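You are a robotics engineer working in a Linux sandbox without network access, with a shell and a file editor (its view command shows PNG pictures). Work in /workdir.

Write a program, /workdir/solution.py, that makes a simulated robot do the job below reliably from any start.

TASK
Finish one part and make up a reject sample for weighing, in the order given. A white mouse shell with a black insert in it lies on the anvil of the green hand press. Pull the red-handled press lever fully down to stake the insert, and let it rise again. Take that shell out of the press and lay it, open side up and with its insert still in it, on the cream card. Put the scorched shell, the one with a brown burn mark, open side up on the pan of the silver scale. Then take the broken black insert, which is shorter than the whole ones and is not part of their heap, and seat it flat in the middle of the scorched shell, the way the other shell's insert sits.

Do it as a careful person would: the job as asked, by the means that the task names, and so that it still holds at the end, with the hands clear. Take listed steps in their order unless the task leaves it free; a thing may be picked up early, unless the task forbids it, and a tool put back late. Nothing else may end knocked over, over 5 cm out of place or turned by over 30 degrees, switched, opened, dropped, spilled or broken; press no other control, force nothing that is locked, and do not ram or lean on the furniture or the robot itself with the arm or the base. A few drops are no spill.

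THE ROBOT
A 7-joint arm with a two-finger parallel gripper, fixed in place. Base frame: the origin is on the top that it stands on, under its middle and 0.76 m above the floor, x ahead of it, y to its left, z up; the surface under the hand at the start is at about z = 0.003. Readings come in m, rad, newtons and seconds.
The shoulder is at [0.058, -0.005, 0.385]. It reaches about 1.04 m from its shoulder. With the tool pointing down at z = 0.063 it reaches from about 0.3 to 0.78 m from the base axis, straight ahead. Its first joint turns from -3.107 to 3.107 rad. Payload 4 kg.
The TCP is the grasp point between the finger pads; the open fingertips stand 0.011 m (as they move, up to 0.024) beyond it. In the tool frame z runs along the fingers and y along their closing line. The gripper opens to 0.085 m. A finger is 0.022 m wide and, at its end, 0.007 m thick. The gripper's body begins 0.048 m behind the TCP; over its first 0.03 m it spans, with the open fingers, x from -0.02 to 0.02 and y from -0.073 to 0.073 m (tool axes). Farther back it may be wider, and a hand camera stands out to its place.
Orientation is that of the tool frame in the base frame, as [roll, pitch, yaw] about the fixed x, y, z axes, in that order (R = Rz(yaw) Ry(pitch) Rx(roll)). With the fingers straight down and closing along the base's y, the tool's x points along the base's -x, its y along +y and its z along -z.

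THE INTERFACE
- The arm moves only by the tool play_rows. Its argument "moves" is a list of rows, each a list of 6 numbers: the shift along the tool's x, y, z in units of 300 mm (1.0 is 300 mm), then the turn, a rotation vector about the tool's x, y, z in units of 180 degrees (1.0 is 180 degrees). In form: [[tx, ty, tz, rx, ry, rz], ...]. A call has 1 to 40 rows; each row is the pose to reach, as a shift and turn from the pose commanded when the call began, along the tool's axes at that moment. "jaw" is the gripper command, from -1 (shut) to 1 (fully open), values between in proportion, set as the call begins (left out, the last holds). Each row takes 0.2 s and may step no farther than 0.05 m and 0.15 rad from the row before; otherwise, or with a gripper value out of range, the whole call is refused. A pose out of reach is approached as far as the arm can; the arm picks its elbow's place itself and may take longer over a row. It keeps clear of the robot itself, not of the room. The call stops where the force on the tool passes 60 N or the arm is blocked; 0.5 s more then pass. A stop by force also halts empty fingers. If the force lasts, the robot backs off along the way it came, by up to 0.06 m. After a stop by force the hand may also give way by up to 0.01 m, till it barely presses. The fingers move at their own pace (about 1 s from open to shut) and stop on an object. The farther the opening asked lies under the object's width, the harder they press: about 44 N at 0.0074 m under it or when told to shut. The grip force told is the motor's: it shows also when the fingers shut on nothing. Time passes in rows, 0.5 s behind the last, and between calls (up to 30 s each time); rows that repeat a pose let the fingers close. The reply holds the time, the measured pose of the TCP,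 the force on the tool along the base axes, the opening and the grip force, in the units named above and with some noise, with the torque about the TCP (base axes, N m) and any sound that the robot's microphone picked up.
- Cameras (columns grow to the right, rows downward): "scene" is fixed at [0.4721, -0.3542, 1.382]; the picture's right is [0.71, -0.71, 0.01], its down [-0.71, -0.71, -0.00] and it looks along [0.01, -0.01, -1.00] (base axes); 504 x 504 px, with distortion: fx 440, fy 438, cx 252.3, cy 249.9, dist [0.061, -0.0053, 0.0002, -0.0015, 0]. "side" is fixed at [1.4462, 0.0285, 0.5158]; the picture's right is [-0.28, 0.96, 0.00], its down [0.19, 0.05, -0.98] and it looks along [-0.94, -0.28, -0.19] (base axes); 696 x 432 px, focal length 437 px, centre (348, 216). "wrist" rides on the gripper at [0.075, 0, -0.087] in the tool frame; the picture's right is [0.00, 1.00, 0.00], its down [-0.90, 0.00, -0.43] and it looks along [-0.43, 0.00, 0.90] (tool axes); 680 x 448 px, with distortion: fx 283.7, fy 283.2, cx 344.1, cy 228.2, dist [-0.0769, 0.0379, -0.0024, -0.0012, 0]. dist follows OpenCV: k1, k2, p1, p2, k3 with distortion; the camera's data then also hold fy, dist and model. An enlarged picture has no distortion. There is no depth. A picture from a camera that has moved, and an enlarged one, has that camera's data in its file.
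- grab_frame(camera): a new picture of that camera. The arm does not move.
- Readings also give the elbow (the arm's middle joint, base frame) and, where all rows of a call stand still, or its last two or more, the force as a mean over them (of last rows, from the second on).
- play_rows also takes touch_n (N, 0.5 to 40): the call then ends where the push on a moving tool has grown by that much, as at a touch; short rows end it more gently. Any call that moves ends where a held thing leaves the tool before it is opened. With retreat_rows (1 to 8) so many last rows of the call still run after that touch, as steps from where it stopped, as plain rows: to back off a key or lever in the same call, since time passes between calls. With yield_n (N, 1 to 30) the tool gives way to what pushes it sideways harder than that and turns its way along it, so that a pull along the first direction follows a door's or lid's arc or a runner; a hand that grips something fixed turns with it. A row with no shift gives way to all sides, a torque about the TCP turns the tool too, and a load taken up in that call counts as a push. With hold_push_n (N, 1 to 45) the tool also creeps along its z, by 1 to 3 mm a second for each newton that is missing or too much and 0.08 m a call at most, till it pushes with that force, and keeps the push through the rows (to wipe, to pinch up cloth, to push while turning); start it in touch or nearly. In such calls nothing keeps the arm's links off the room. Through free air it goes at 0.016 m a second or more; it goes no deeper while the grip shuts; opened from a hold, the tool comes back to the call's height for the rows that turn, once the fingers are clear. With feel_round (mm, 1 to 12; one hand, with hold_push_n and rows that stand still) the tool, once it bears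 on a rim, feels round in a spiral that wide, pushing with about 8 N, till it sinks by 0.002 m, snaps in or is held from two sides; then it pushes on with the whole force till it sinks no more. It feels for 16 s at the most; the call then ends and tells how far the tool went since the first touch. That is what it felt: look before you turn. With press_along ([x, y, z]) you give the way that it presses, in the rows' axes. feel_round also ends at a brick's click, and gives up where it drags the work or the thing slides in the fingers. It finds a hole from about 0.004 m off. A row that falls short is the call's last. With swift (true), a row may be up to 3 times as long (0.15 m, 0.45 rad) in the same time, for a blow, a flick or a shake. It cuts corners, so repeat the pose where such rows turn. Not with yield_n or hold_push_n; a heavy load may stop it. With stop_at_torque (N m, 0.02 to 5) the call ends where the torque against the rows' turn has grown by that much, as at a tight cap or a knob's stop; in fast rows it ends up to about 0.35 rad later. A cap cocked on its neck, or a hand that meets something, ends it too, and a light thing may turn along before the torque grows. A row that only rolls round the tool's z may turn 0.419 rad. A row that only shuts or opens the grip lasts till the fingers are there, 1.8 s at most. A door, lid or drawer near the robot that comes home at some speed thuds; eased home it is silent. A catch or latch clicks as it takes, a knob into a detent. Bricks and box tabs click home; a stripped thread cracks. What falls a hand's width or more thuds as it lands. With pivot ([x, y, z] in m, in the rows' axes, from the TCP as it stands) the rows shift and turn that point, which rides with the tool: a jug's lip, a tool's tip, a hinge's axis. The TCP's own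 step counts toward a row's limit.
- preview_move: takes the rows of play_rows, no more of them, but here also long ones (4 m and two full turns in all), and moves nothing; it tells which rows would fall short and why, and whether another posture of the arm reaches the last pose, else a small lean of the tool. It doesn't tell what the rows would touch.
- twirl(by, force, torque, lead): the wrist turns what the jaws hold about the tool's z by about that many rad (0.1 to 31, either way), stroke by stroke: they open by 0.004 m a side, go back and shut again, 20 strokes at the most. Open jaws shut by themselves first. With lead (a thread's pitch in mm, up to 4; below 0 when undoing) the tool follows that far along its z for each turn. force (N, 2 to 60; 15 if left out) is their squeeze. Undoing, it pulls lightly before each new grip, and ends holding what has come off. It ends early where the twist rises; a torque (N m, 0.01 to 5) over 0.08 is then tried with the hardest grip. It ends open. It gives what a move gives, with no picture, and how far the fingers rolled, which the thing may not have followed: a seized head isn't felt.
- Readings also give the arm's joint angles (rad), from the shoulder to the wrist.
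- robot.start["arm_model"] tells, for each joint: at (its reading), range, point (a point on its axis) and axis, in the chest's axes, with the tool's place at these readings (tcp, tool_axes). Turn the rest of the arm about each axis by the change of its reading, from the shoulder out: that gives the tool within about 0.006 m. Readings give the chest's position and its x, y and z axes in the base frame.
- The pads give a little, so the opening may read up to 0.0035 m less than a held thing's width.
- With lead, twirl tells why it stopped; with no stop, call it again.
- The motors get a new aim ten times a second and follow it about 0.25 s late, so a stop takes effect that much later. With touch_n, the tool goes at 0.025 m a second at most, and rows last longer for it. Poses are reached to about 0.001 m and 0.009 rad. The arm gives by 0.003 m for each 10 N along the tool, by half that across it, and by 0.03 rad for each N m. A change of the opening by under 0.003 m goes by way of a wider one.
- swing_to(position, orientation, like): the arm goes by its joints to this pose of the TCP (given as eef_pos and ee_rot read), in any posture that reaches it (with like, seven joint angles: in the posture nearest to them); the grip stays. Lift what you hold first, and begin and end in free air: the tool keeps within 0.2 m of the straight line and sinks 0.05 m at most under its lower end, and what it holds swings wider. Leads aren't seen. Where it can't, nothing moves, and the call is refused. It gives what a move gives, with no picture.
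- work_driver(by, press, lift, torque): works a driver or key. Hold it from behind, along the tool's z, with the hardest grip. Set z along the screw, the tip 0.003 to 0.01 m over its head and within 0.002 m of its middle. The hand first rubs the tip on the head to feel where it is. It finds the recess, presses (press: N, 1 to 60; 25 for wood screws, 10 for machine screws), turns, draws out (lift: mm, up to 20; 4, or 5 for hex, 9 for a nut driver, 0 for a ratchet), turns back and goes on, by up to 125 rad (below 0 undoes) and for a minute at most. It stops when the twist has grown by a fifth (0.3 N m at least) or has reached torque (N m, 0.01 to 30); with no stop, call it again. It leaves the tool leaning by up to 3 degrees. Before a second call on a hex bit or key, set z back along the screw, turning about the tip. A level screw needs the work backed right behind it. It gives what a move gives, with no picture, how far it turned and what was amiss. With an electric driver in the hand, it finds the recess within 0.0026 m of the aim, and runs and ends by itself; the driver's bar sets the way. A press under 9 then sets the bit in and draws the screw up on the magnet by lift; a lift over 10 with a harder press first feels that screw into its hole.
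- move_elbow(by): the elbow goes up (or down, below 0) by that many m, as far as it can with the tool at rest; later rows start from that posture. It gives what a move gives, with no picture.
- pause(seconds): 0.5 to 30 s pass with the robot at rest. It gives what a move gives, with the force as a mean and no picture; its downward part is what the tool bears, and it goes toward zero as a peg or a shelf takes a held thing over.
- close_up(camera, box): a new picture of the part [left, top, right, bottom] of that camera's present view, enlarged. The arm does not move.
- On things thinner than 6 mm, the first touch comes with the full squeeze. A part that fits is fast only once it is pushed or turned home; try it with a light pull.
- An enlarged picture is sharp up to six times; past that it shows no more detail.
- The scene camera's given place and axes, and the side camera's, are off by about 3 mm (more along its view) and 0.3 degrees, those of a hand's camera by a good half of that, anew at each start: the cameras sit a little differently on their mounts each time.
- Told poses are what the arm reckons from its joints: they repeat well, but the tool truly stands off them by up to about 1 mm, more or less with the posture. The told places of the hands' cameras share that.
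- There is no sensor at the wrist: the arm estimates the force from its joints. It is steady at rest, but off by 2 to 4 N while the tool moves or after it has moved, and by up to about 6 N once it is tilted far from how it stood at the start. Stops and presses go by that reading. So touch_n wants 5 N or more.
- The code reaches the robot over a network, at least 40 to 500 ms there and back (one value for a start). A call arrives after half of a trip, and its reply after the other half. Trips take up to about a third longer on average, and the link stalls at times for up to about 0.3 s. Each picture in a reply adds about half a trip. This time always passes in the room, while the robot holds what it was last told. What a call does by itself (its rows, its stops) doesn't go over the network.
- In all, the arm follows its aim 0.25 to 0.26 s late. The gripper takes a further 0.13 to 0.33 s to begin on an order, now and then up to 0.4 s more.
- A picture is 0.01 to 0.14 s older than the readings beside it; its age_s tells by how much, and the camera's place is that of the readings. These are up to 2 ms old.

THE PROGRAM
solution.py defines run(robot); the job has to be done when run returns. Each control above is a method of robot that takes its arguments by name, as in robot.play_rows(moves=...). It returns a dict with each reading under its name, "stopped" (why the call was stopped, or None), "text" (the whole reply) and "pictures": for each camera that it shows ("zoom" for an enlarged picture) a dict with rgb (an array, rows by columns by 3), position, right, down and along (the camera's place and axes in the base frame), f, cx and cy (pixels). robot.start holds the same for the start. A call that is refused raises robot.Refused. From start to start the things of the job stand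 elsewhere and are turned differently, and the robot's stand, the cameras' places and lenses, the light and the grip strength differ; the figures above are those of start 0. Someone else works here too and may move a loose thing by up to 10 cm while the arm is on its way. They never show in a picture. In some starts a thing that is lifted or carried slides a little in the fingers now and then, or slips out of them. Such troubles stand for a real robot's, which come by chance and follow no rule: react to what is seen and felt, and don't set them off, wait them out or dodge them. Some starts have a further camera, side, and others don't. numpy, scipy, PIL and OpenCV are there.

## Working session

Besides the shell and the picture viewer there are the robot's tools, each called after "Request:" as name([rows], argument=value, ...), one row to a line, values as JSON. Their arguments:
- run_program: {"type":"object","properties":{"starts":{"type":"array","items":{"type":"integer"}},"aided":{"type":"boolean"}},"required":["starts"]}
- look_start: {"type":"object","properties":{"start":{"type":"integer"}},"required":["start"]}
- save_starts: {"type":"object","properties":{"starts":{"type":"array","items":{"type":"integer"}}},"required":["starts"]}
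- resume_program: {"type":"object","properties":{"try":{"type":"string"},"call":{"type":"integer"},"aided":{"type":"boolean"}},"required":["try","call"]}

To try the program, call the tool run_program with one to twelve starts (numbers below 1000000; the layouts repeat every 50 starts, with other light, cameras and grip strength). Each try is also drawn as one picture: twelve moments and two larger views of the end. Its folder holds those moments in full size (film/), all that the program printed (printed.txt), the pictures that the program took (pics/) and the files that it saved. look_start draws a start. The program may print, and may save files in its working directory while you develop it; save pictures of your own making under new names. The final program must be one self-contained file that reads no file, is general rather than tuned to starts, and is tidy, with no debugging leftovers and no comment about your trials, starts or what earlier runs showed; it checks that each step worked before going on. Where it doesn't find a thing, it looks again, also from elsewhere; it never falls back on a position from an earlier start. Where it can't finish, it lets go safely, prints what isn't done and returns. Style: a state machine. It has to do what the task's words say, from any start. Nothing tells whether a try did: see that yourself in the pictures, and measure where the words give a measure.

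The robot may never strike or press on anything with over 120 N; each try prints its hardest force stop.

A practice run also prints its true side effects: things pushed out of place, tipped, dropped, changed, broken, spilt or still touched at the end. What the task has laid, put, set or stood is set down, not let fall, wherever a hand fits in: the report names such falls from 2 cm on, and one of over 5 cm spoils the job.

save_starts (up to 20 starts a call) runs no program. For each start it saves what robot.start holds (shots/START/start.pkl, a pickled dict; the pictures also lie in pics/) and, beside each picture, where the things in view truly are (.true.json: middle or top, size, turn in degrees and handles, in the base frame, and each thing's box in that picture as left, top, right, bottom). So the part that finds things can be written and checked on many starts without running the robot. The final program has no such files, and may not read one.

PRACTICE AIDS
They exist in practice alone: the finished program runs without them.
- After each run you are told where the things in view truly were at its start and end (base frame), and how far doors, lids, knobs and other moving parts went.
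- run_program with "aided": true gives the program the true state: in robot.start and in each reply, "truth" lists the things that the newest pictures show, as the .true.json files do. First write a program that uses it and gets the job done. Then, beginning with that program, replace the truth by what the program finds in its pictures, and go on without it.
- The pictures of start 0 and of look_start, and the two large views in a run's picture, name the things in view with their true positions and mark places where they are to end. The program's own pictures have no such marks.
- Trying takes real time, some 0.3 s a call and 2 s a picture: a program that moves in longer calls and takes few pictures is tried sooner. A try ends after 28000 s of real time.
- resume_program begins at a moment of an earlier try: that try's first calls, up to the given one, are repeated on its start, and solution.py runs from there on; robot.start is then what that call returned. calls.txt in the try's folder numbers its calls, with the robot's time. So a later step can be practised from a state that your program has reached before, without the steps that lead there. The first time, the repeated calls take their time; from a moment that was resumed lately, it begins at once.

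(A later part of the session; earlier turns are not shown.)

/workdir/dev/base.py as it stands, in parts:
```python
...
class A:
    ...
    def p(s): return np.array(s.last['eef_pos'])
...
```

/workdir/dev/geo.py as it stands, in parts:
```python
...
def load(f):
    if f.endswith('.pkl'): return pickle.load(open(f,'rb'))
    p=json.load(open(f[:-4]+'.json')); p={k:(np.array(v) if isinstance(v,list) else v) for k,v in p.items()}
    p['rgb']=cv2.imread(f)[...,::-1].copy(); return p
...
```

```bash
mkdir -p /workdir/src && cd /workdir/src && cat > a_core.py <<'E'
"""Stakes a mouse shell in the hand press, lays it on the card, and makes up a reject sample on the scale."""
import itertools

import cv2
import numpy as np
from scipy import ndimage, optimize
from scipy.spatial.transform import Rotation

UP = np.array([0.0, 0.0, 1.0])
deg = np.radians


class Trouble(Exception):
    """A step went wrong; a fresh look and another try may mend it."""


# ---------------------------------------------------------------- geometry

def unit(v):
    return np.asarray(v, float) / np.linalg.norm(v)


def level(heading):
    return np.array([np.cos(heading), np.sin(heading), 0.0])


def bearing(v):
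    return float(np.arctan2(v[1], v[0]))


def wrap(angle):
    return (angle + np.pi) % (2 * np.pi) - np.pi


def turn(rotvec):
    return cv2.Rodrigues(np.asarray(rotvec, float))[0]


def turn_between(R0, R1):
    """The rotation vector, in the axes of R0, that leads from R0 to R1."""
    return Rotation.from_matrix(R0.T @ R1).as_rotvec()


def apart(a, b):
    """The level distance between two points."""
    return float(np.hypot(a[0] - b[0], a[1] - b[1]))


class Pose:
    """A place and axes; calling it maps points from its own frame to the outer one."""

    def __init__(self, p, R):
        self.p, self.R = np.array(p, float), R

    @classmethod
    def flat(cls, p, yaw):
        return cls(p, turn(UP * yaw))

    @classmethod
    def pointing(cls, p, heading, pitch, roll=0.0):
        """A tool that points along a heading and dips by pitch; without roll its camera is on top."""
        z = np.cos(pitch) * level(heading) - np.sin(pitch) * UP
        x = np.sin(pitch) * level(heading) + np.cos(pitch) * UP
        return cls(p, np.column_stack([x, np.cross(z, x), z]) @ turn(UP * roll))

    @property
    def yaw(self):
        return bearing(self.R[:, 0])

    def __call__(self, points):
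        return np.asarray(points, float) @ self.R.T + self.p

    def __matmul__(self, inner):
        return Pose(self(inner.p), self.R @ inner.R)

    def inverse(self):
        return Pose(-self.p @ self.R, self.R.T)

    def shifted(self, v):
        return Pose(self.p + v, self.R)

    def raised(self, height):
        return self.shifted(UP * height)

    def backed(self, distance):
        return self.shifted(-self.R[:, 2] * distance)

    def blend(self, other, share):
        return Pose(self.p + (other.p - self.p) * share, self.R @ turn(turn_between(self.R, other.R) * share))


def in_steps(start, poses, step, swivel):
    """The way from start through poses, cut into steps of at most that length and turn."""
    way = []
    for pose in poses:
        count = int(max(1, np.ceil(np.linalg.norm(pose.p - start.p) / step),
                        np.ceil(np.linalg.norm(turn_between(start.R, pose.R)) / swivel)))
        way += [start.blend(pose, k / count) for k in range(1, count + 1)]
        start = pose
    return way


def balls(a, b, radius, count):
    """A rod from a to b as rows of (x, y, z, radius)."""
    return np.column_stack([np.linspace(a, b, count), np.full(count, radius)])


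# ---------------------------------------------------------------- the arm

FULL_OPENING = 0.085
CAMERA_AT = np.array([0.075, 0.0, -0.087])
CAMERA_LOOKS = unit([-0.43, 0.0, 0.90])
HAND_BALLS = np.vstack([balls([0, 0, -0.14], [0, 0, -0.09], 0.045, 2), balls([0, -0.05, -0.05], [0, 0.05, -0.05], 0.025, 3),
                        balls([0, -0.045, 0], [0, 0.045, 0], 0.018, 3), [[0.07, 0, -0.115, 0.035]]])


def tip_reach(opening):
    """How far the fingertips stand beyond the TCP; they swing on links as they shut."""
    return np.sqrt(0.0575 ** 2 - (opening / 2 - 0.0055) ** 2) - 0.033


class Linkage:
    """The arm's kinematics, and the room that its links keep from a list of balls."""

    def __init__(self, start):
        model, chest = start['arm_model'], np.array(start['chest position'])
        self.at = np.array(model['at'])
        self.low, self.high = np.array(model['range']).T
        self.points = np.array(model['point']) + chest
        self.axes = np.array([unit(axis) for axis in model['axis']])
        self.tool = Pose(np.array(model['tcp']) + chest, Rotation.from_matrix(np.array(model['tool_axes']).T).as_matrix())
        self.obstacles = np.array([[0.0, 0.0, -9.0, 0.0]])

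    def forward(self, q):
        """The tool's pose, and a point on each joint's axis with that axis."""
        chain, points, axes = Pose(np.zeros(3), np.eye(3)), [], []
        for point, axis, angle in zip(self.points, self.axes, q - self.at):
            points.append(chain(point))
            axes.append(chain.R @ axis)
            R = turn(axis * angle)
            chain = chain @ Pose(point - R @ point, R)
        return chain @ self.tool, np.array(points), np.array(axes)

    def solve(self, pose, q, rounds=60):
        """Joint angles near q that reach the pose, or None."""
        low, high = self.low + 0.03, self.high - 0.03
        q = np.clip(q, low, high)
        for _ in range(rounds):
            tool, points, axes = self.forward(q)
            miss = np.r_[pose.p - tool.p, 0.3 * cv2.Rodrigues(pose.R @ tool.R.T)[0].ravel()]
            if np.linalg.norm(miss) < 5e-4:
                return q
            J = np.vstack([np.cross(axes, tool.p - points).T, 0.3 * axes.T])
            for _ in range(3):
                dq = J.T @ np.linalg.solve(J @ J.T + 1e-4 * np.eye(6), miss)
                pinned = ((q >= high) & (dq > 0)) | ((q <= low) & (dq < 0))
                if not pinned.any():
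                    break
                J[:, pinned] = 0
            q = np.clip(q + dq * min(1.0, 0.4 / max(1e-9, np.abs(dq).max())), low, high)
        return None

    def room(self, q, with_hand):
        """The least gap to the obstacles, and the height of the lowest moving part."""
        tool, points, _ = self.forward(q)
        body = [balls(points[1], points[3], 0.06, 6)[2:], balls(points[3], points[5], 0.055, 6),
                balls(points[5], points[6], 0.055, 4)]
        if with_hand:
            body.append(np.column_stack([tool(HAND_BALLS[:, :3]), HAND_BALLS[:, 3]]))
        body = np.vstack(body)
        gaps = np.linalg.norm(body[:, None, :3] - self.obstacles[:, :3], axis=2) - body[:, 3:] - self.obstacles[:, 3]
        return gaps.min(), (body[:, 2] - body[:, 3]).min()

    def strain(self, q, way, with_hand):
        """How awkward it is to follow the way from the angles q; infinite where it can't be done."""
        worst = 0.0
        for pose in way:
            before, q = q, self.solve(pose, q, 25)
            if q is None:
                return np.inf
            gap, lowest = self.room(q, False)
            if with_hand:
                gap = self.room(q, True)[0]
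            jump = np.abs(q - before).max()
            if gap < 0.012 or lowest < 0.06 or jump > 0.7:
                return np.inf
            spare = np.minimum(q - self.low, self.high - q)
            worst = max(worst, 30 * max(0, 0.06 - gap) + 4 * np.maximum(0, 0.3 - spare).sum() + 3 * max(0, jump - 0.25)
                        + 2 * max(0, 0.35 - abs(q[5])) + 0.5 * q[2] ** 2)
        return worst

    def postures(self, pose):
        """Elbow-up joint angles that reach the pose."""
        found = []
        wrist = pose.backed(0.31).p - self.points[1]
        for lean, twist, bend in itertools.product((0.0, 0.6, -0.6), (1.2, -1.2), (1.0, -1.0)):
            q = np.array([bearing(wrist) + 0.6 * lean, 0.7, lean, 1.6, twist, bend, 0.0])
            roll = turn_between(self.forward(q)[0].R, pose.R)[2]
            q[6] = -roll
            q = self.solve(pose, q)
            if q is not None and q[1] > -0.3 and abs(q[2]) < 1.3 and all(np.abs(q - k).max() > 0.25 for k in found):
                found.append(q)
        return found

    def swing_is_clear(self, q0, q1):
        rooms = np.array([self.room(q, True) for q in np.linspace(q0, q1, 3 + int(np.abs(q1 - q0).max() / 0.08))])
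        return bool(np.all(rooms >= np.minimum([0.04, 0.09], np.minimum(rooms[0], rooms[-1]) - 0.006)))

    def swing_route(self, q0, q1):
        """Postures that lead from q0 to q1 clear of the obstacles and the table, or None."""
        def lifted(q, by):
            return np.clip(q - by * np.array([0, 1, 0, -0.4, 0, 0, 0]), self.low + 0.1, self.high - 0.1)

        routes = [[]] + [[lifted((q0 + q1) / 2, by)] for by in (0.3, 0.6)]
        routes += [[lifted(q0, a), lifted(q1, b)] for a, b in ((0.3, 0.3), (0.6, 0.3), (0.3, 0.6), (0.7, 0.7), (1.0, 1.0))]
        for route in routes:
            stops = [q0] + route + [q1]
            if all(self.swing_is_clear(a, b) for a, b in zip(stops, stops[1:])):
                return [q for a, b in zip(stops, stops[1:]) for q in self.halved(a, b)]
        return None

    def halved(self, q0, q1):
        """The swing cut into parts over which the tool keeps near its chord."""
        track = np.array([self.forward(q)[0].p for q in np.linspace(q0, q1, 9)])
        stray = np.linalg.norm(track - np.linspace(track[0], track[-1], 9), axis=1).max()
        if stray < 0.12 and track[:, 2].min() > min(track[0, 2], track[-1, 2]) - 0.03:
            return [q1]
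        return self.halved(q0, (q0 + q1) / 2) + self.halved((q0 + q1) / 2, q1)


class Arm:
    """Moves the robot and keeps its latest readings."""

    def __init__(self, robot):
        self.robot = robot
        self.linkage = Linkage(robot.start)
        self.now = robot.start
        self.aim = self.pose

    @property
    def pose(self):
        return Pose(self.now['eef_pos'], Rotation.from_euler('xyz', self.now['ee_rot']).as_matrix())

    @property
    def q(self):
        return np.array(self.now['joint angles'])

    @property
    def opening(self):
        return self.now['opening']

    def move(self, *poses, step=0.04, swivel=0.12, rest=0, opening=None, **options):
        """Goes through the poses; returns why the arm stopped short, or None."""
        way = in_steps(self.aim, poses, step, swivel) + [poses[-1]] * rest
        if opening is not None:
            options['jaw'] = float(np.clip(2 * opening / FULL_OPENING - 1, -1, 1))
        for first in range(0, len(way), 40):
            part, back = way[first:first + 40], self.aim.inverse()
            rows = [[*(back(pose.p) / 0.3).tolist(), *(turn_between(self.aim.R, pose.R) / np.pi).tolist()] for pose in part]
            self.now = self.robot.play_rows(moves=rows, **options)
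            if self.now['stopped'] or 'hold_push_n' in options or np.linalg.norm(self.pose.p - part[-1].p) > 0.006:
                self.aim = self.pose
                return self.now['stopped'] or 'fell short'
            # Rows count from the commanded pose, round which the readings scatter.
            self.aim = part[-1].blend(self.pose, 0.3)
        return None

    def go(self, *poses, **options):
        """A move through free air."""
        stop = self.move(*poses, **options)
        if stop:
            raise Trouble('the arm did not get through: ' + stop)

    def grip(self, opening):
        self.move(self.aim, rest=3, opening=opening)

    def swing(self, pose, q):
        route = self.linkage.swing_route(self.q, q)
        if route is None:
            raise Trouble('no clear way for the arm')
        for goal, like in zip([self.linkage.forward(k)[0] for k in route[:-1]] + [pose], route):
            self.now = self.robot.swing_to(position=goal.p.tolist(), like=like.tolist(),
                                           orientation=Rotation.from_matrix(goal.R).as_euler('xyz').tolist())
            self.aim = self.pose
            if self.now['stopped']:
                raise Trouble('the swing was stopped: ' + self.now['stopped'])

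    def prepare(self, choices, with_hand=True):
        """Of the (cost, poses, anything) choices, takes the easiest and swings to its first pose; returns the choice."""
        best, best_q, least = None, None, np.inf
        for choice in sorted(choices, key=lambda c: c[0]):
            cost, poses = choice[:2]
            if cost >= least:
                break
            way = in_steps(poses[0], poses, 0.05, 0.15)
            for q in self.linkage.postures(poses[0]):
                total = cost + 0.04 * np.abs(q - self.q).sum()
                if total < least:
                    total += self.linkage.strain(q, way, with_hand)
                if total < least and self.linkage.swing_route(self.q, q):
                    best, best_q, least = choice, q, total
        if best is None:
            raise Trouble('out of reach')
        self.swing(best[1][0], best_q)
        return best
E
cat > /workdir/dev/t_plan.py <<'E'
import sys,time,pickle,json,glob
exec(open('/workdir/src/a_core.py').read())
np.set_printoptions(precision=2,suppress=True,linewidth=200)
def truth(n):
    T={}
    for f in glob.glob(f'/workdir/shots/{n}/pics/*.true.json'):
        for t in json.load(open(f))['things']: T[t['name']]=t
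    return T
PRESS_BALLS=np.vstack([balls([-0.08,0.10,0.03],[-0.08,0.10,0.38],0.04,9),balls([-0.078,0.06,0.23],[-0.078,-0.025,0.23],0.04,4),balls([-0.078,0.06,0.29],[-0.078,-0.025,0.29],0.04,4),[[-0.078,-0.03,0.355,0.045]],balls([-0.04,0,0.275],[0,0,0.275],0.025,2),balls([-0.077,-0.035,0.02],[-0.077,-0.035,0.11],0.06,3)])
LEV=balls([0,0,0.275],[0,-0.062,0.495],0.016,9)
def lever(P,th,back=0,rad=.205):
    f=deg(16.3+th); r=np.array([0,-np.sin(f),np.cos(f)]); a=np.array([1.,0,0])
    return P@Pose(r*rad-a*back+[0,0,.275],np.column_stack([r,np.cross(a,r),a]))
for n in (0,3,4,11,30):
    st=pickle.load(open(f'/workdir/shots/{n}/start.pkl','rb')); L=Linkage(st); T=truth(n)
    P=Pose.flat([*T['press lever']['pivot'][:2],0],bearing(T['press lever']['axis']))
    L.obstacles=np.column_stack([P(PRESS_BALLS[:,:3]),PRESS_BALLS[:,3]])
    poses=[lever(P,0,.12)]+[lever(P,t) for t in range(0,115,8)]
    t0=time.time(); way=in_steps(poses[0],poses,.05,.15)
    for q in L.postures(poses[0]):
        r=L.swing_route(np.array(st['joint angles']),q)
        print(n,q,round(L.strain(q,way,False),2),r and len(r))
    print(time.time()-t0)
E
python3 /workdir/dev/t_plan.py
```

```text
0 [-1.25  0.68 -0.05  1.77  0.82 -1.03 -0.74] 0.94 2
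0 [-1.36  0.69 -0.22  1.77 -2.32  0.96  2.48] 1.0 2
0 [-1.5   0.73 -0.44  1.76  0.83 -0.86 -0.55] 1.11 2
0 [-0.9   0.71  0.49  1.79  0.75 -1.25 -0.99] 0.85 2
0 [-1.02  0.68  0.29  1.78 -2.36  1.17  2.25] 0.87 2
0 [-1.64  0.8  -0.69  1.76 -2.32  0.75  2.74] 1.27 2
0 [-1.87  1.08 -1.22  1.75  0.56 -0.46  0.22] 3.8 5
0.21036958694458008
3 [-1.19  0.75 -0.02  1.6   0.82 -0.95 -0.82] 1.27 2
3 [-1.3   0.76 -0.2   1.6  -2.3   0.88  2.41] 0.95 2
3 [-1.47  0.82 -0.5   1.59  0.86 -0.75 -0.57] 1.28 2
3 [-0.87  0.79  0.5   1.61  0.73 -1.16 -1.07] 1.54 2
3 [-0.99  0.76  0.3   1.61 -2.38  1.08  2.18] 0.85 2
3 [-1.56  0.87 -0.66  1.58 -2.29  0.67  2.68] 1.14 2
3 [-1.78  1.16 -1.24  1.57  0.55 -0.36  0.27] 3.51 5
0.2123255729675293
4 [-1.31  0.61 -0.08  1.94  0.82 -1.1  -0.68] 0.96 2
4 [-1.42  0.62 -0.23  1.93 -2.32  1.04  2.54] 1.02 2
4 [-1.53  0.65 -0.39  1.93  0.82 -0.97 -0.53] 1.11 2
4 [-0.92  0.64  0.49  1.95  0.77 -1.32 -0.91] 0.85 2
4 [-1.06  0.61  0.29  1.95 -2.35  1.25  2.32] 0.87 2
4 [-1.73  0.73 -0.7   1.92 -2.35  0.83  2.79] 1.38 2
4 [-1.96  1.01 -1.19  1.91  0.57 -0.55  0.17] 4.04 4
0.22574496269226074
11 [ 0.61  0.78  0.05  1.52  0.61 -0.85 -0.76] 1.35 2
11 [ 0.54  0.79 -0.08  1.52 -2.53  0.81  2.47] 0.96 3
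11 [ 0.32  0.84 -0.46  1.51  0.6  -0.68 -0.41] 1.49 2
11 [ 0.91  0.84  0.56  1.53  0.56 -1.02 -1.07] 1.57 2
11 [ 0.83  0.81  0.42  1.53 -2.56  0.97  2.17] 0.85 2
11 [ 0.31  0.85 -0.49  1.51 -2.55  0.67  2.76] 1.23 3
11 [ 0.05  1.09 -1.08  1.5   0.35 -0.48  0.32] 3.69 2
0.1720108985900879
30 [-1.32  0.61 -0.08  1.93  0.83 -1.1  -0.69] 0.95 2
30 [-1.43  0.62 -0.23  1.92 -2.3   1.04  2.52] 1.02 2
30 [-1.54  0.65 -0.4   1.92  0.84 -0.97 -0.55] 1.1 2
30 [-0.93  0.64  0.49  1.94  0.79 -1.33 -0.92] 0.85 2
30 [-1.07  0.62  0.29  1.94 -2.33  1.25  2.31] 0.87 2
30 [-1.74  0.74 -0.71  1.91 -2.32  0.82  2.77] 1.35 2
30 [-1.97  1.02 -1.21  1.9   0.59 -0.53  0.17] 3.98 5
0.20096325874328613
```

```bash
cd /workdir/dev && cat > aided1.py <<'E'

import pickle
PRESS_BALLS=np.vstack([balls([-0.08,0.10,0.03],[-0.08,0.10,0.38],0.04,9),balls([-0.078,0.06,0.23],[-0.078,-0.025,0.23],0.04,4),balls([-0.078,0.06,0.29],[-0.078,-0.025,0.29],0.04,4),[[-0.078,-0.03,0.355,0.045]],balls([-0.04,0,0.275],[0,0,0.275],0.025,2),balls([-0.077,-0.035,0.02],[-0.077,-0.035,0.11],0.06,3)])
LEVER_BALLS=balls([0,0,0.275],[0,-0.062,0.495],0.016,9)
def project(p,X):
    X=np.asarray(X,float); d=X-np.asarray(p['position'])
    z=d@np.asarray(p['along']); x=d@np.asarray(p['right'])/z; y=d@np.asarray(p['down'])/z
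    if p.get('dist') is not None:
        k1,k2,p1,p2,k3=p['dist']; r=x*x+y*y; s=1+k1*r+k2*r*r+k3*r**3
        x,y=x*s+2*p1*x*y+p2*(r+2*x*x), y*s+p1*(r+2*y*y)+2*p2*x*y
    return np.stack([p['cx']+p['f']*x,p['cy']+p.get('fy',p['f'])*y],-1)
def pinch(rim,head,slope,lean=0,roll=1):
    t=Pose.pointing(np.array(rim)/1000,deg(head),deg(slope),roll*np.pi/2).backed(-0.013)
    return Pose(t.p,t.R@turn([0,deg(lean)*roll,0])).backed(tip_reach(0))
PRESS_PINCH=pinch((-50.5,-22.2,24.5),53,65,20)
PINCHES=[pinch((x,y*s,z),h*s,sl,0,r) for (x,y,z,h,sl) in ((-49.5,-23.2,24.5,53,65),(52.5,-23.2,24,132,60),(-8,-37.5,25,84,70)) for s in (1,-1) for r in (1,-1)]
def lever(P,th,back=0,rad=.205):
    f=deg(16.3+th); r=np.array([0,-np.sin(f),np.cos(f)]); a=np.array([1.,0,0])
    return P@Pose(r*rad-a*back+[0,0,.275],np.column_stack([r,np.cross(a,r),a]))
def viewpoint(X,heading,elev,dist):
    t=Pose.pointing(X,heading,deg(elev-25.5))
    return t.shifted(-t.R@(CAMERA_LOOKS*dist+CAMERA_AT))
class J:
    def __init__(s,robot):
        s.r=robot; s.a=Arm(robot); s.n=0; s.T={}; s.tr=[]; s.upd(robot.start)
    def upd(s,rep):
        s.tr=rep['truth'] if isinstance(rep['truth'],list) else rep['truth']['things']
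        for t in s.tr:
            if t['name'] in ('mouse shell','button insert'):
                o=s.T.get(t['name'])
                if o is not None and o is not t and apart(o['centre'],t['centre'])>0.0: continue
            o=s.T.get(t['name']); k='centre' if 'centre' in t else 'top'
            if o is not None and t['name'] not in('press lever','mouse shell seat') and (apart(o[k],t[k])>0.004): print('      moved',t['name'],o[k],o.get('yaw'),'->',t[k],t.get('yaw'),t.get('tilt'),'t',rep['time_s'])
            s.T[t['name']]=t
    def pic(s,tag,cam,*zooms):
        rep=s.r.grab_frame(camera=cam); s.upd(rep); p=rep['pictures'][cam]; out=[p]
        for X,size in zooms:
            c=project(p,X); d=(np.asarray(X)-p['position'])@p['along']; h=size/2*p['f']/d; H,W=p['rgb'].shape[:2]
            box=[int(max(0,c[0]-h)),int(max(0,c[1]-h)),int(min(W,c[0]+h)),int(min(H,c[1]+h))]
            if box[2]-box[0]>10 and box[3]-box[1]>10: out.append(s.r.close_up(camera=cam,box=box)['pictures']['zoom'])
        pickle.dump(dict(pics=out,truth=s.tr,tool=(s.a.pose.p,s.a.pose.R),opening=s.a.opening),open('%02d_%s.pkl'%(s.n,tag),'wb')); s.n+=1
    def show(s,tag):
        l=s.a.now; print('%-10s t %.0f'%(tag,l['time_s']),'err',((s.a.pose.p-s.a.aim.p)*1000).round(1),'F',l['force'],'op',l['opening'],l['grip_force'],'q',np.round(l['joint angles'],2),[x for x in l['text'].split('\n') if 'heard' in x or 'left' in x] or '',l['stopped'] or '')
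    def thing(s,name,near=None):
        ts=[t for t in s.tr if t['name']==name] or [s.T[name]]
        t=ts[0] if near is None else min(ts,key=lambda t:np.linalg.norm(np.array(t['centre'])-near))
        print('      truth',name,t.get('centre',t.get('top')),t['yaw'],t.get('tilt'),t.get('foot_top_z'))
        return Pose.flat(t['top'] if 'top' in t else [*t['centre'][:2],t['foot_top_z'][0]],deg(t['yaw']))
    def over(s,X,dist):
        b=bearing(X); s.a.prepare([(abs(k),[viewpoint(X,b+k,90,dist)]) for k in (0,0.5,-0.5,1,-1)])
    def carry(s,choices,src,dst):
        a=s.a; _,poses,g=a.prepare(choices,with_hand=src!='press'); s.show('swung')
        a.go(poses[1],opening=0.018); s.pic('pregrasp_'+src,'wrist')
        a.move(poses[2],step=0.01,touch_n=6); s.show('at')
        a.grip(0); s.show('shut')
        name='mouse shell' if src=='press' else 'scorched mouse shell'
        s.pic('held_'+src,'wrist'); s.thing(name,poses[2].p)
        for k,p in enumerate(poses[3:-2]):
            stop=a.move(p,step=0.02); s.show('carry'); s.pic('carry_'+src,'wrist'); t=s.thing(name,p.p); h=(a.pose@g.inverse()); print('      want ',h.p.round(3),np.degrees(h.yaw).round())
        s.pic('carry_scene','scene')
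        a.move(poses[-2].raised(-0.008),step=0.002,touch_n=5); s.show('down')
        a.move(a.aim.raised(0.001),rest=3,opening=0.012)
        a.move(a.aim.backed(0.06),step=0.015); s.show('clear')
        a.move(a.aim.raised(0.04),opening=0.085)
def run(robot):
    s=J(robot); a=s.a; T=s.T; L=a.linkage
    P=Pose.flat([*T['press lever']['pivot'][:2],0],bearing(T['press lever']['axis']))
    def obstacles(B): L.obstacles=np.column_stack([P(B[:,:3]),B[:,3]])
    obstacles(np.vstack([PRESS_BALLS,LEVER_BALLS]))
    part=s.thing('mouse shell',P.p); card=s.thing('batch card'); pan=s.thing('bench scale pan'); rej=s.thing('scorched mouse shell'); ins=s.thing('broken button insert')
    s.pic('survey','scene',(P([-0.04,0.02,0.4]),0.33),((card.p+pan.p)/2,0.5),(rej.p,0.25),(ins.p,0.25))
    a.prepare([(0,[lever(P,0,.12)]+[lever(P,t) for t in range(0,111,10)])],with_hand=False); s.show('swung')
    s.pic('handle','wrist')
    a.go(lever(P,0),touch_n=10); a.grip(0.036)
    a.go(*[lever(P,t) for t in range(4,97,4)]); s.show('pulled')
    a.move(*[lever(P,t) for t in range(98,121,2)],touch_n=25); s.show('bottom'); s.pic('down','scene'); print('lever',T['press lever']['now'])
    a.move(a.aim,rest=10,hold_push_n=35,press_along=[0,1,0]); s.show('push'); s.pic('down','scene'); print('lever',T['press lever']['now'],a.now.get('mean force'))
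    e=P.inverse()(a.pose.p)-[0,0,.275]; th=np.degrees(np.arctan2(-e[1],e[2]))-16.3; print('angle',th)
    a.go(*[lever(P,t) for t in np.linspace(th,0,28)]); a.grip(0.085); a.go(lever(P,0,.12)); s.show('back'); s.pic('handle_after','wrist'); print('lever',T['press lever']['now'])
    s.over(card.p,0.26); s.pic('card','wrist',(card.p,0.2)); card=s.thing('batch card').raised(0.001)
    a.prepare([(abs(k),[viewpoint(part.p,part.yaw+k,50,0.28)]) for k in (0,0.15,-0.15)]); s.show('swung')
    s.pic('anvil','wrist',(part.p+UP*0.012,0.14)); part=s.thing('mouse shell',part.p)
    g=PRESS_PINCH; at=part@g; out=at.shifted(UP*0.003-level(part.yaw)*0.14); ch=[]
    for k in (0,0.12,0.25):
        to=Pose.flat(card.p,part.yaw+wrap(2*(card.yaw-part.yaw))/2+k)@g
        ch.append((k*5,[at.backed(0.14),at.backed(0.04),at,at.raised(0.003),out,to.raised(0.05),to.raised(0.012),to,to.backed(0.06)],g))
    s.carry(ch,'press','card')
    s.over(card.p,0.24); s.pic('laid','wrist',(card.p+UP*0.01,0.16)); s.thing('mouse shell',card.p); s.thing('batch card'); s.thing('button insert',card.p) if 'button insert' in T else 0
    s.over(pan.p,0.28); s.pic('pan','wrist',(pan.p,0.26)); pan=s.thing('bench scale pan'); rej=s.thing('scorched mouse shell')
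    s.over(rej.p,0.22); s.pic('reject','wrist',(rej.p+UP*0.012,0.16)); rej=s.thing('scorched mouse shell'); ch=[]
    for g in PINCHES:
        at=rej@g
        for k in (-0.8,-0.4,0,0.4,0.8):
            to=Pose.flat(pan.p,rej.yaw+k)@g
            ch.append((abs(k)*0.3+0.3*abs(wrap(bearing(to.R[:,2])-bearing(to.p))),[at.backed(0.12),at.backed(0.04),at,at.raised(0.045),to.raised(0.024),to.raised(0.01),to,to.backed(0.06)],g))
    s.carry(ch,'table','pan')
    s.over(pan.p,0.22); s.pic('onpan','wrist',(pan.p+UP*0.01,0.16),(pan.p,0.06)); rej=s.thing('scorched mouse shell'); ins=s.thing('broken button insert')
    s.over(ins.p,0.2); s.pic('insert','wrist',(ins.p,0.07)); ins=s.thing('broken button insert')
    at=Pose.pointing(ins([0.0063,0,tip_reach(0.038)]),ins.yaw,np.pi/2); seat=Pose.pointing(rej([0,0,0.0237]),rej.yaw,np.pi/2); ch=[]
    for w in (0,2*np.pi,-2*np.pi):
        d=wrap(rej.yaw-ins.yaw)+w
        if abs(d)<5.9: ch.append((abs(d)*0.2,[at.raised(0.1),at,at.raised(0.056)]+[Pose.pointing((at.p+(seat.p-at.p)*u)*[1,1,0]+UP*(seat.p[2]+0.035),ins.yaw+d*u,np.pi/2) for u in (0.25,0.5,0.75,1)]+[seat]))
    _,poses=a.prepare(ch); s.show('swung')
    a.go(at.raised(0.04),opening=0.038); s.pic('preinsert','wrist',(ins.p,0.07)); s.thing('broken button insert')
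    a.go(at.raised(0.008)); a.move(at.raised(-0.005),step=0.002,touch_n=5); s.show('touch'); print(a.pose.p)
    a.move(Pose([*at.p[:2],a.pose.p[2]+0.0009],at.R)); a.grip(0.02); s.show('shut'); z0=a.pose.p[2]; print(z0)
    a.move(poses[2]); s.show('lift'); s.pic('inhand','wrist',(a.pose([0,0,0.022]),0.06)); s.thing('broken button insert'); print(a.pose.p)
    a.move(*poses[3:-1],step=0.03); s.show('carried')
    seat=Pose.pointing(rej([0,0,z0]),rej.yaw,np.pi/2)
    a.move(seat.raised(0.035).shifted(-level(rej.yaw)*0.014)); s.pic('pins','wrist',(a.pose([0.006,0,0.035]),0.07)); i2=s.thing('broken button insert'); rej=s.thing('scorched mouse shell'); print(a.pose.p)
    for dx,dy in ((0,0),(1,0),(-1,0),(0,1),(0,-1),(1,1),(-1,-1),(1,-1),(-1,1)):
        t=Pose.pointing(rej([dx*0.0012,dy*0.0012,z0]),rej.yaw,np.pi/2)
        a.move(t.raised(0.012)); a.move(t,step=0.001,touch_n=5); h=a.pose.p[2]-t.p[2]; print('probe',dx,dy,(rej.inverse()(a.pose.p)*1000).round(1),round(h*1000,1))
        if h<0.0059: break
    s.pic('seating','wrist',(a.pose([0,0,0.022]),0.06))
    a.grip(a.opening+0.005); s.pic('released','wrist',(a.pose([0,0,0.022]),0.06)); s.thing('broken button insert')
    a.move(a.aim.raised(0.05),step=0.01); a.grip(0.085)
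    s.over(pan.p,0.2); s.pic('seated','wrist',(pan.p+UP*0.01,0.16),(pan.p,0.07)); s.thing('broken button insert'); s.thing('scorched mouse shell')
    a.move(a.aim.raised(0.1))
E
cat ../src/a_core.py aided1.py > ../solution.py
```

```text
(no output)
```

Request:
run_program(starts=[1], aided=true)

```text
start 1: the program crashed; ended at 59 s after 30 calls; force stops 0; side effects: none; picture: runs/010_start1/film.png
truly, at the start (base frame, m): press lever middle [0.606, -0.625, 0.364], turned to -0.0 degrees (shut 0.0, open 110.0); mouse shell middle [0.537, -0.595, 0.129], turned -49.0 degrees; batch card middle [0.354, -0.452, 0.003], turned -45.0 degrees; scorched mouse shell middle [0.619, -0.157, 0.014], turned 170.0 degrees; bench scale pan top [0.494, -0.298, 0.021], turned -45.0 degrees; broken button insert middle [0.581, -0.012, 0.002], turned 77.0 degrees; mouse shell seat top [0.619, -0.157, 0.002], turned 170.0 degrees
truly, at the end (base frame, m): press lever middle [0.606, -0.625, 0.364], turned to -0.0 degrees (shut 0.0, open 110.0); mouse shell middle [0.537, -0.595, 0.129], turned -49.0 degrees; batch card middle [0.354, -0.452, 0.003], turned -45.0 degrees; scorched mouse shell middle [0.619, -0.157, 0.014], turned 170.0 degrees; bench scale pan top [0.494, -0.298, 0.021], turned -45.0 degrees; broken button insert middle [0.581, -0.012, 0.002], turned 77.0 degrees; mouse shell seat top [0.619, -0.157, 0.002], turned 170.0 degrees; button insert middle [0.537, -0.595, 0.119], turned -50.0 degrees; hand press middle [0.567, -0.554, 0.203], turned -45.0 degrees; press ram middle [0.544, -0.59, 0.274], slid to 0.0 (shut 0.0, open 0.031); bench scale tare button middle [0.459, -0.411, 0.022], slid to -0.0 (shut 0.0, open 0.002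); plastic crumb middle [0.507, -0.679, 0.004], turned 5.0 degrees; mouse shell middle [0.616, -0.738, 0.034], turned -147.0 degrees; mouse shell middle [0.619, -0.733, 0.024], turned -148.0 degrees; mouse shell middle [0.683, -0.694, 0.048], turned -51.0 degrees; mouse shell middle [0.622, -0.731, 0.017], turned -148.0 degrees
truly, parts that move: press lever turns from 0 (shut) to 110 (open) degrees: -0 at the start, -0 to 105.1 on the way, -0 at the end; press ram slides from 0 (shut) to 31 (open) mm: 0 at the start, 0 to 29.2 on the way, 0 at the end; bench scale tare button slides from 0 (shut) to 2 (open) mm: -0 at the start, -0 to -0 on the way, -0 at the end
0.581, -0.012, 0.002] 77.0 0 [0.0, 0.004]
swung      t 10 err [0. 0. 0.] F [-0.2, -0.2, 2.2] op 0.0853 0.0 q [-1.    0.69  0.33  1.78 -2.37  1.19  2.23]  
pulled     t 24 err [-0.7 -0.6  1.3] F [0.8, -1.7, 4.8] op 0.0367 2.2 q [-1.29  1.49 -0.09  0.87 -2.19  0.98  0.64]  
bottom     t 28 err [0. 0. 0.] F [0.9, 0.5, 5.1] op 0.0367 1.3 q [-1.3   1.56 -0.19  0.88 -2.22  0.99  0.44] ['heard: thud'] stopped in row 12: the force on the tool changed by as much as was asked; the commanded pose now lies on the row's line, as far along as the tool got
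lever 104.8
push       t 31 err [0. 0. 0.] F [-0.9, -0.5, 7.2] op 0.0367 2.1 q [-1.3   1.58 -0.21  0.88 -2.26  1.01  0.52]  stopped in row 11: the arm was blocked (hand on something outside); the commanded pose is now the measured one
lever 105.1 [-5.73, -15.33, 17.73]
angle 105.95907008498327
back       t 42 err [ 0.3  0.2 -0.1] F [0.2, 0.4, 1.8] op 0.0853 0.0 q [-1.01  0.68  0.31  1.78 -2.37  1.17  2.23]  
lever -0.0
      truth batch card [0.354, -0.452, 0.003] -45.0 0 [0.003, 0.004]
swung      t 50 err [0. 0. 0.] F [0.1, -0.4, 0.4] op 0.0853 0.0 q [-0.76  0.9   0.49  2.15 -2.61  1.17  2.69]  
      truth mouse shell [0.537, -0.595, 0.129] -49.0 0 [0.115, 0.143]
swung      t 58 err [0. 0. 0.] F [0.1, 0.9, 1.0] op 0.0853 0.1 q [-0.64  0.68  0.68  1.67 -1.16  0.7   0.39]  
Traceback (most recent call last):
  File "solution.py", line 392, in run
    s.carry(ch,'press','card')
    ~~~~~~~^^^^^^^^^^^^^^^^^^^
  File "solution.py", line 358, in carry
    a.go(poses[1],opening=0.018); s.pic('pregrasp_'+src,'wrist')
                                  ~~~~~^^^^^^^^^^^^^^^^^^^^^^^^^
  File "solution.py", line 341, in pic
    rep=s.r.grab_frame(camera=cam); s.upd(rep); p=rep['pictures'][cam]; out=[p]
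                                    ~~~~~^^^^^
  File "solution.py", line 338, in upd
    if o is not None and t['name'] not in('press lever','mouse shell seat') and (apart(o[k],t[k])>0.004): print('      moved',t['name'],o[k],o.get('yaw'),'->',t[k],t.get('yaw'),t.get('tilt'),'t',rep['time_s'])
                                                                                                                                                                                                   ~~~^^^^^^^^^^
KeyError: 'time_s'
```

```bash
cd /workdir/dev && python3 - <<'E'
s=open('aided1.py').read()
s=s.replace("'t',rep['time_s'])","'t',s.a.now['time_s'])")
s=s.replace("""            if t['name'] in ('mouse shell','button insert'):
                o=s.T.get(t['name'])
                if o is not None and o is not t and apart(o['centre'],t['centre'])>0.0: continue
""","""            if t['name'] in ('mouse shell','button insert','plastic crumb') and t['name'] in s.T: continue
""")
open('aided1.py','w').write(s)
E
cat ../src/a_core.py aided1.py > ../solution.py
```

```text
(no output)
```

Request:
run_program(starts=[1], aided=true)

```text
start 1: the program ran to its end; ended at 159 s after 112 calls; force stops 0; side effects: none; picture: runs/011_start1/film.png
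truly, at the start (base frame, m): press lever middle [0.606, -0.625, 0.364], turned to -0.0 degrees (shut 0.0, open 110.0); mouse shell middle [0.537, -0.595, 0.129], turned -49.0 degrees; batch card middle [0.354, -0.452, 0.003], turned -45.0 degrees; scorched mouse shell middle [0.619, -0.157, 0.014], turned 170.0 degrees; bench scale pan top [0.494, -0.298, 0.021], turned -45.0 degrees; broken button insert middle [0.581, -0.012, 0.002], turned 77.0 degrees; mouse shell seat top [0.619, -0.157, 0.002], turned 170.0 degrees
truly, at the end (base frame, m): press lever middle [0.606, -0.625, 0.364], turned to -0.0 degrees (shut 0.0, open 110.0); mouse shell middle [0.354, -0.452, 0.018], turned -48.0 degrees; batch card middle [0.354, -0.452, 0.003], turned -45.0 degrees; scorched mouse shell middle [0.495, -0.3, 0.035], turned 149.0 degrees; bench scale pan top [0.494, -0.298, 0.021], turned -45.0 degrees; broken button insert middle [0.501, -0.303, 0.025], turned 149.0 degrees; mouse shell seat top [0.495, -0.3, 0.023], turned 149.0 degrees; bench scale middle [0.481, -0.311, 0.012], turned -45.0 degrees; button insert middle [0.345, -0.236, 0.03], turned -126.0 degrees; button insert middle [0.34, -0.224, 0.034], turned -145.0 degrees; button insert middle [0.412, -0.181, 0.016], turned -156.0 degrees; bench scale tare button middle [0.459, -0.411, 0.022], slid to -0.0 (shut 0.0, open 0.002); button insert middle [0.398, -0.195, 0.01], turned 80.0 degrees; button insert middle [0.349, -0.224, 0.023], turned -120.0 degrees; button insert middle [0.357, -0.234, 0.015], turned -115.0 degrees; button insert middle [0.435, -0.169, 0.011], turned 46.0 degrees
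truly, parts that move: press lever turns from 0 (shut) to 110 (open) degrees: -0 at the start, -0 to 105.1 on the way, -0 at the end; press ram slides from 0 (shut) to 31 (open) mm: 0 at the start, 0 to 29.2 on the way, 0 at the end; bench scale tare button slides from 0 (shut) to 2 (open) mm: -0 at the start, -0 to -0 on the way, -0 at the end
0.077]
      want  [ 0.494 -0.298  0.045] 147.0
carry      t 101 err [ 0.2  0.2 -0.2] F [1.5, 0.6, -1.0] op 0.0024 37.8 q [-0.23  0.92  0.01  2.05 -1.48 -0.47  1.92]  
      truth scorched mouse shell [0.495, -0.299, 0.045] 149.0 3 [0.028, 0.063]
      want  [ 0.494 -0.298  0.031] 147.0
down       t 103 err [0. 0. 0.] F [0.0, -1.2, -0.1] op 0.0024 37.9 q [-0.23  0.94  0.01  2.05 -1.45 -0.47  1.88]  stopped in row 7: the force on the tool changed by as much as was asked; the commanded pose now lies on the row's line, as far along as the tool got
clear      t 106 err [-0.2 -0.2  0.4] F [-0.6, 0.0, -0.8] op 0.0119 0.1 q [-0.18  0.79 -0.02  2.1  -1.69 -0.51  2.08]  
      truth scorched mouse shell [0.495, -0.3, 0.035] 149.0 0 [0.021, 0.049]
      truth broken button insert [0.581, -0.012, 0.002] 77.0 0 [0.0, 0.004]
      truth broken button insert [0.581, -0.012, 0.002] 77.0 0 [0.0, 0.004]
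swung      t 124 err [0. 0. 0.] F [1.3, 0.0, -1.4] op 0.0853 0.0 q [-0.09  0.84 -0.12  1.57  0.13  0.74  1.26]  
      truth broken button insert [0.581, -0.012, 0.002] 77.0 0 [0.0, 0.004]
touch      t 129 err [0. 0. 0.] F [-0.4, 1.1, 0.5] op 0.0377 0.1 q [-0.07  1.03 -0.09  1.57  0.16  0.55  1.23]  stopped in row 7: the force on the tool changed by as much as was asked; the commanded pose now lies on the row's line, as far along as the tool got
[ 0.5825 -0.006   0.0229]
shut       t 132 err [ 0.1 -0.   0.2] F [-0.2, 0.3, 0.2] op 0.0275 38.4 q [-0.07  1.03 -0.1   1.57  0.16  0.54  1.23]  
0.0242
lift       t 133 err [-0.1  0.1  0.6] F [-0.9, 0.5, -0.7] op 0.0275 38.3 q [-0.09  0.92 -0.12  1.57  0.16  0.65  1.24]  
      truth broken button insert [0.581, -0.012, 0.058] 77.0 3 [0.055, 0.061]
[ 0.5823 -0.0057  0.0797]
carried    t 136 err [-0.4  0.3 -1.3] F [0.4, 0.1, -0.6] op 0.0275 38.1 q [-0.89  1.   -0.5   1.54  0.62  0.76  2.72]  
      moved broken button insert [0.581, -0.012, 0.058] 77.0 -> [0.512, -0.31, 0.058] 149.0 3 t 137.0
      truth broken button insert [0.512, -0.31, 0.058] 149.0 3 [0.055, 0.061]
      truth scorched mouse shell [0.495, -0.3, 0.035] 149.0 0 [0.021, 0.049]
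[ 0.5062 -0.3063  0.0796]
probe 0 0 [-0.3  0.1 28.5] 4.3
      moved broken button insert [0.512, -0.31, 0.058] 149.0 -> [0.501, -0.303, 0.028] 149.0 3 t 141.3
      truth broken button insert [0.501, -0.303, 0.025] 149.0 0 [0.023, 0.027]
      truth broken button insert [0.501, -0.303, 0.025] 149.0 0 [0.023, 0.027]
      truth scorched mouse shell [0.495, -0.3, 0.035] 149.0 0 [0.021, 0.049]
```

```bash
cd /workdir/dev && cat > quiet.py <<'E'

import builtins
_log=open('log.txt','w',buffering=1)
def print(*a): builtins.print(*a,file=_log)
E
cat ../src/a_core.py quiet.py aided1.py > ../solution.py
```

```text
(no output)
```

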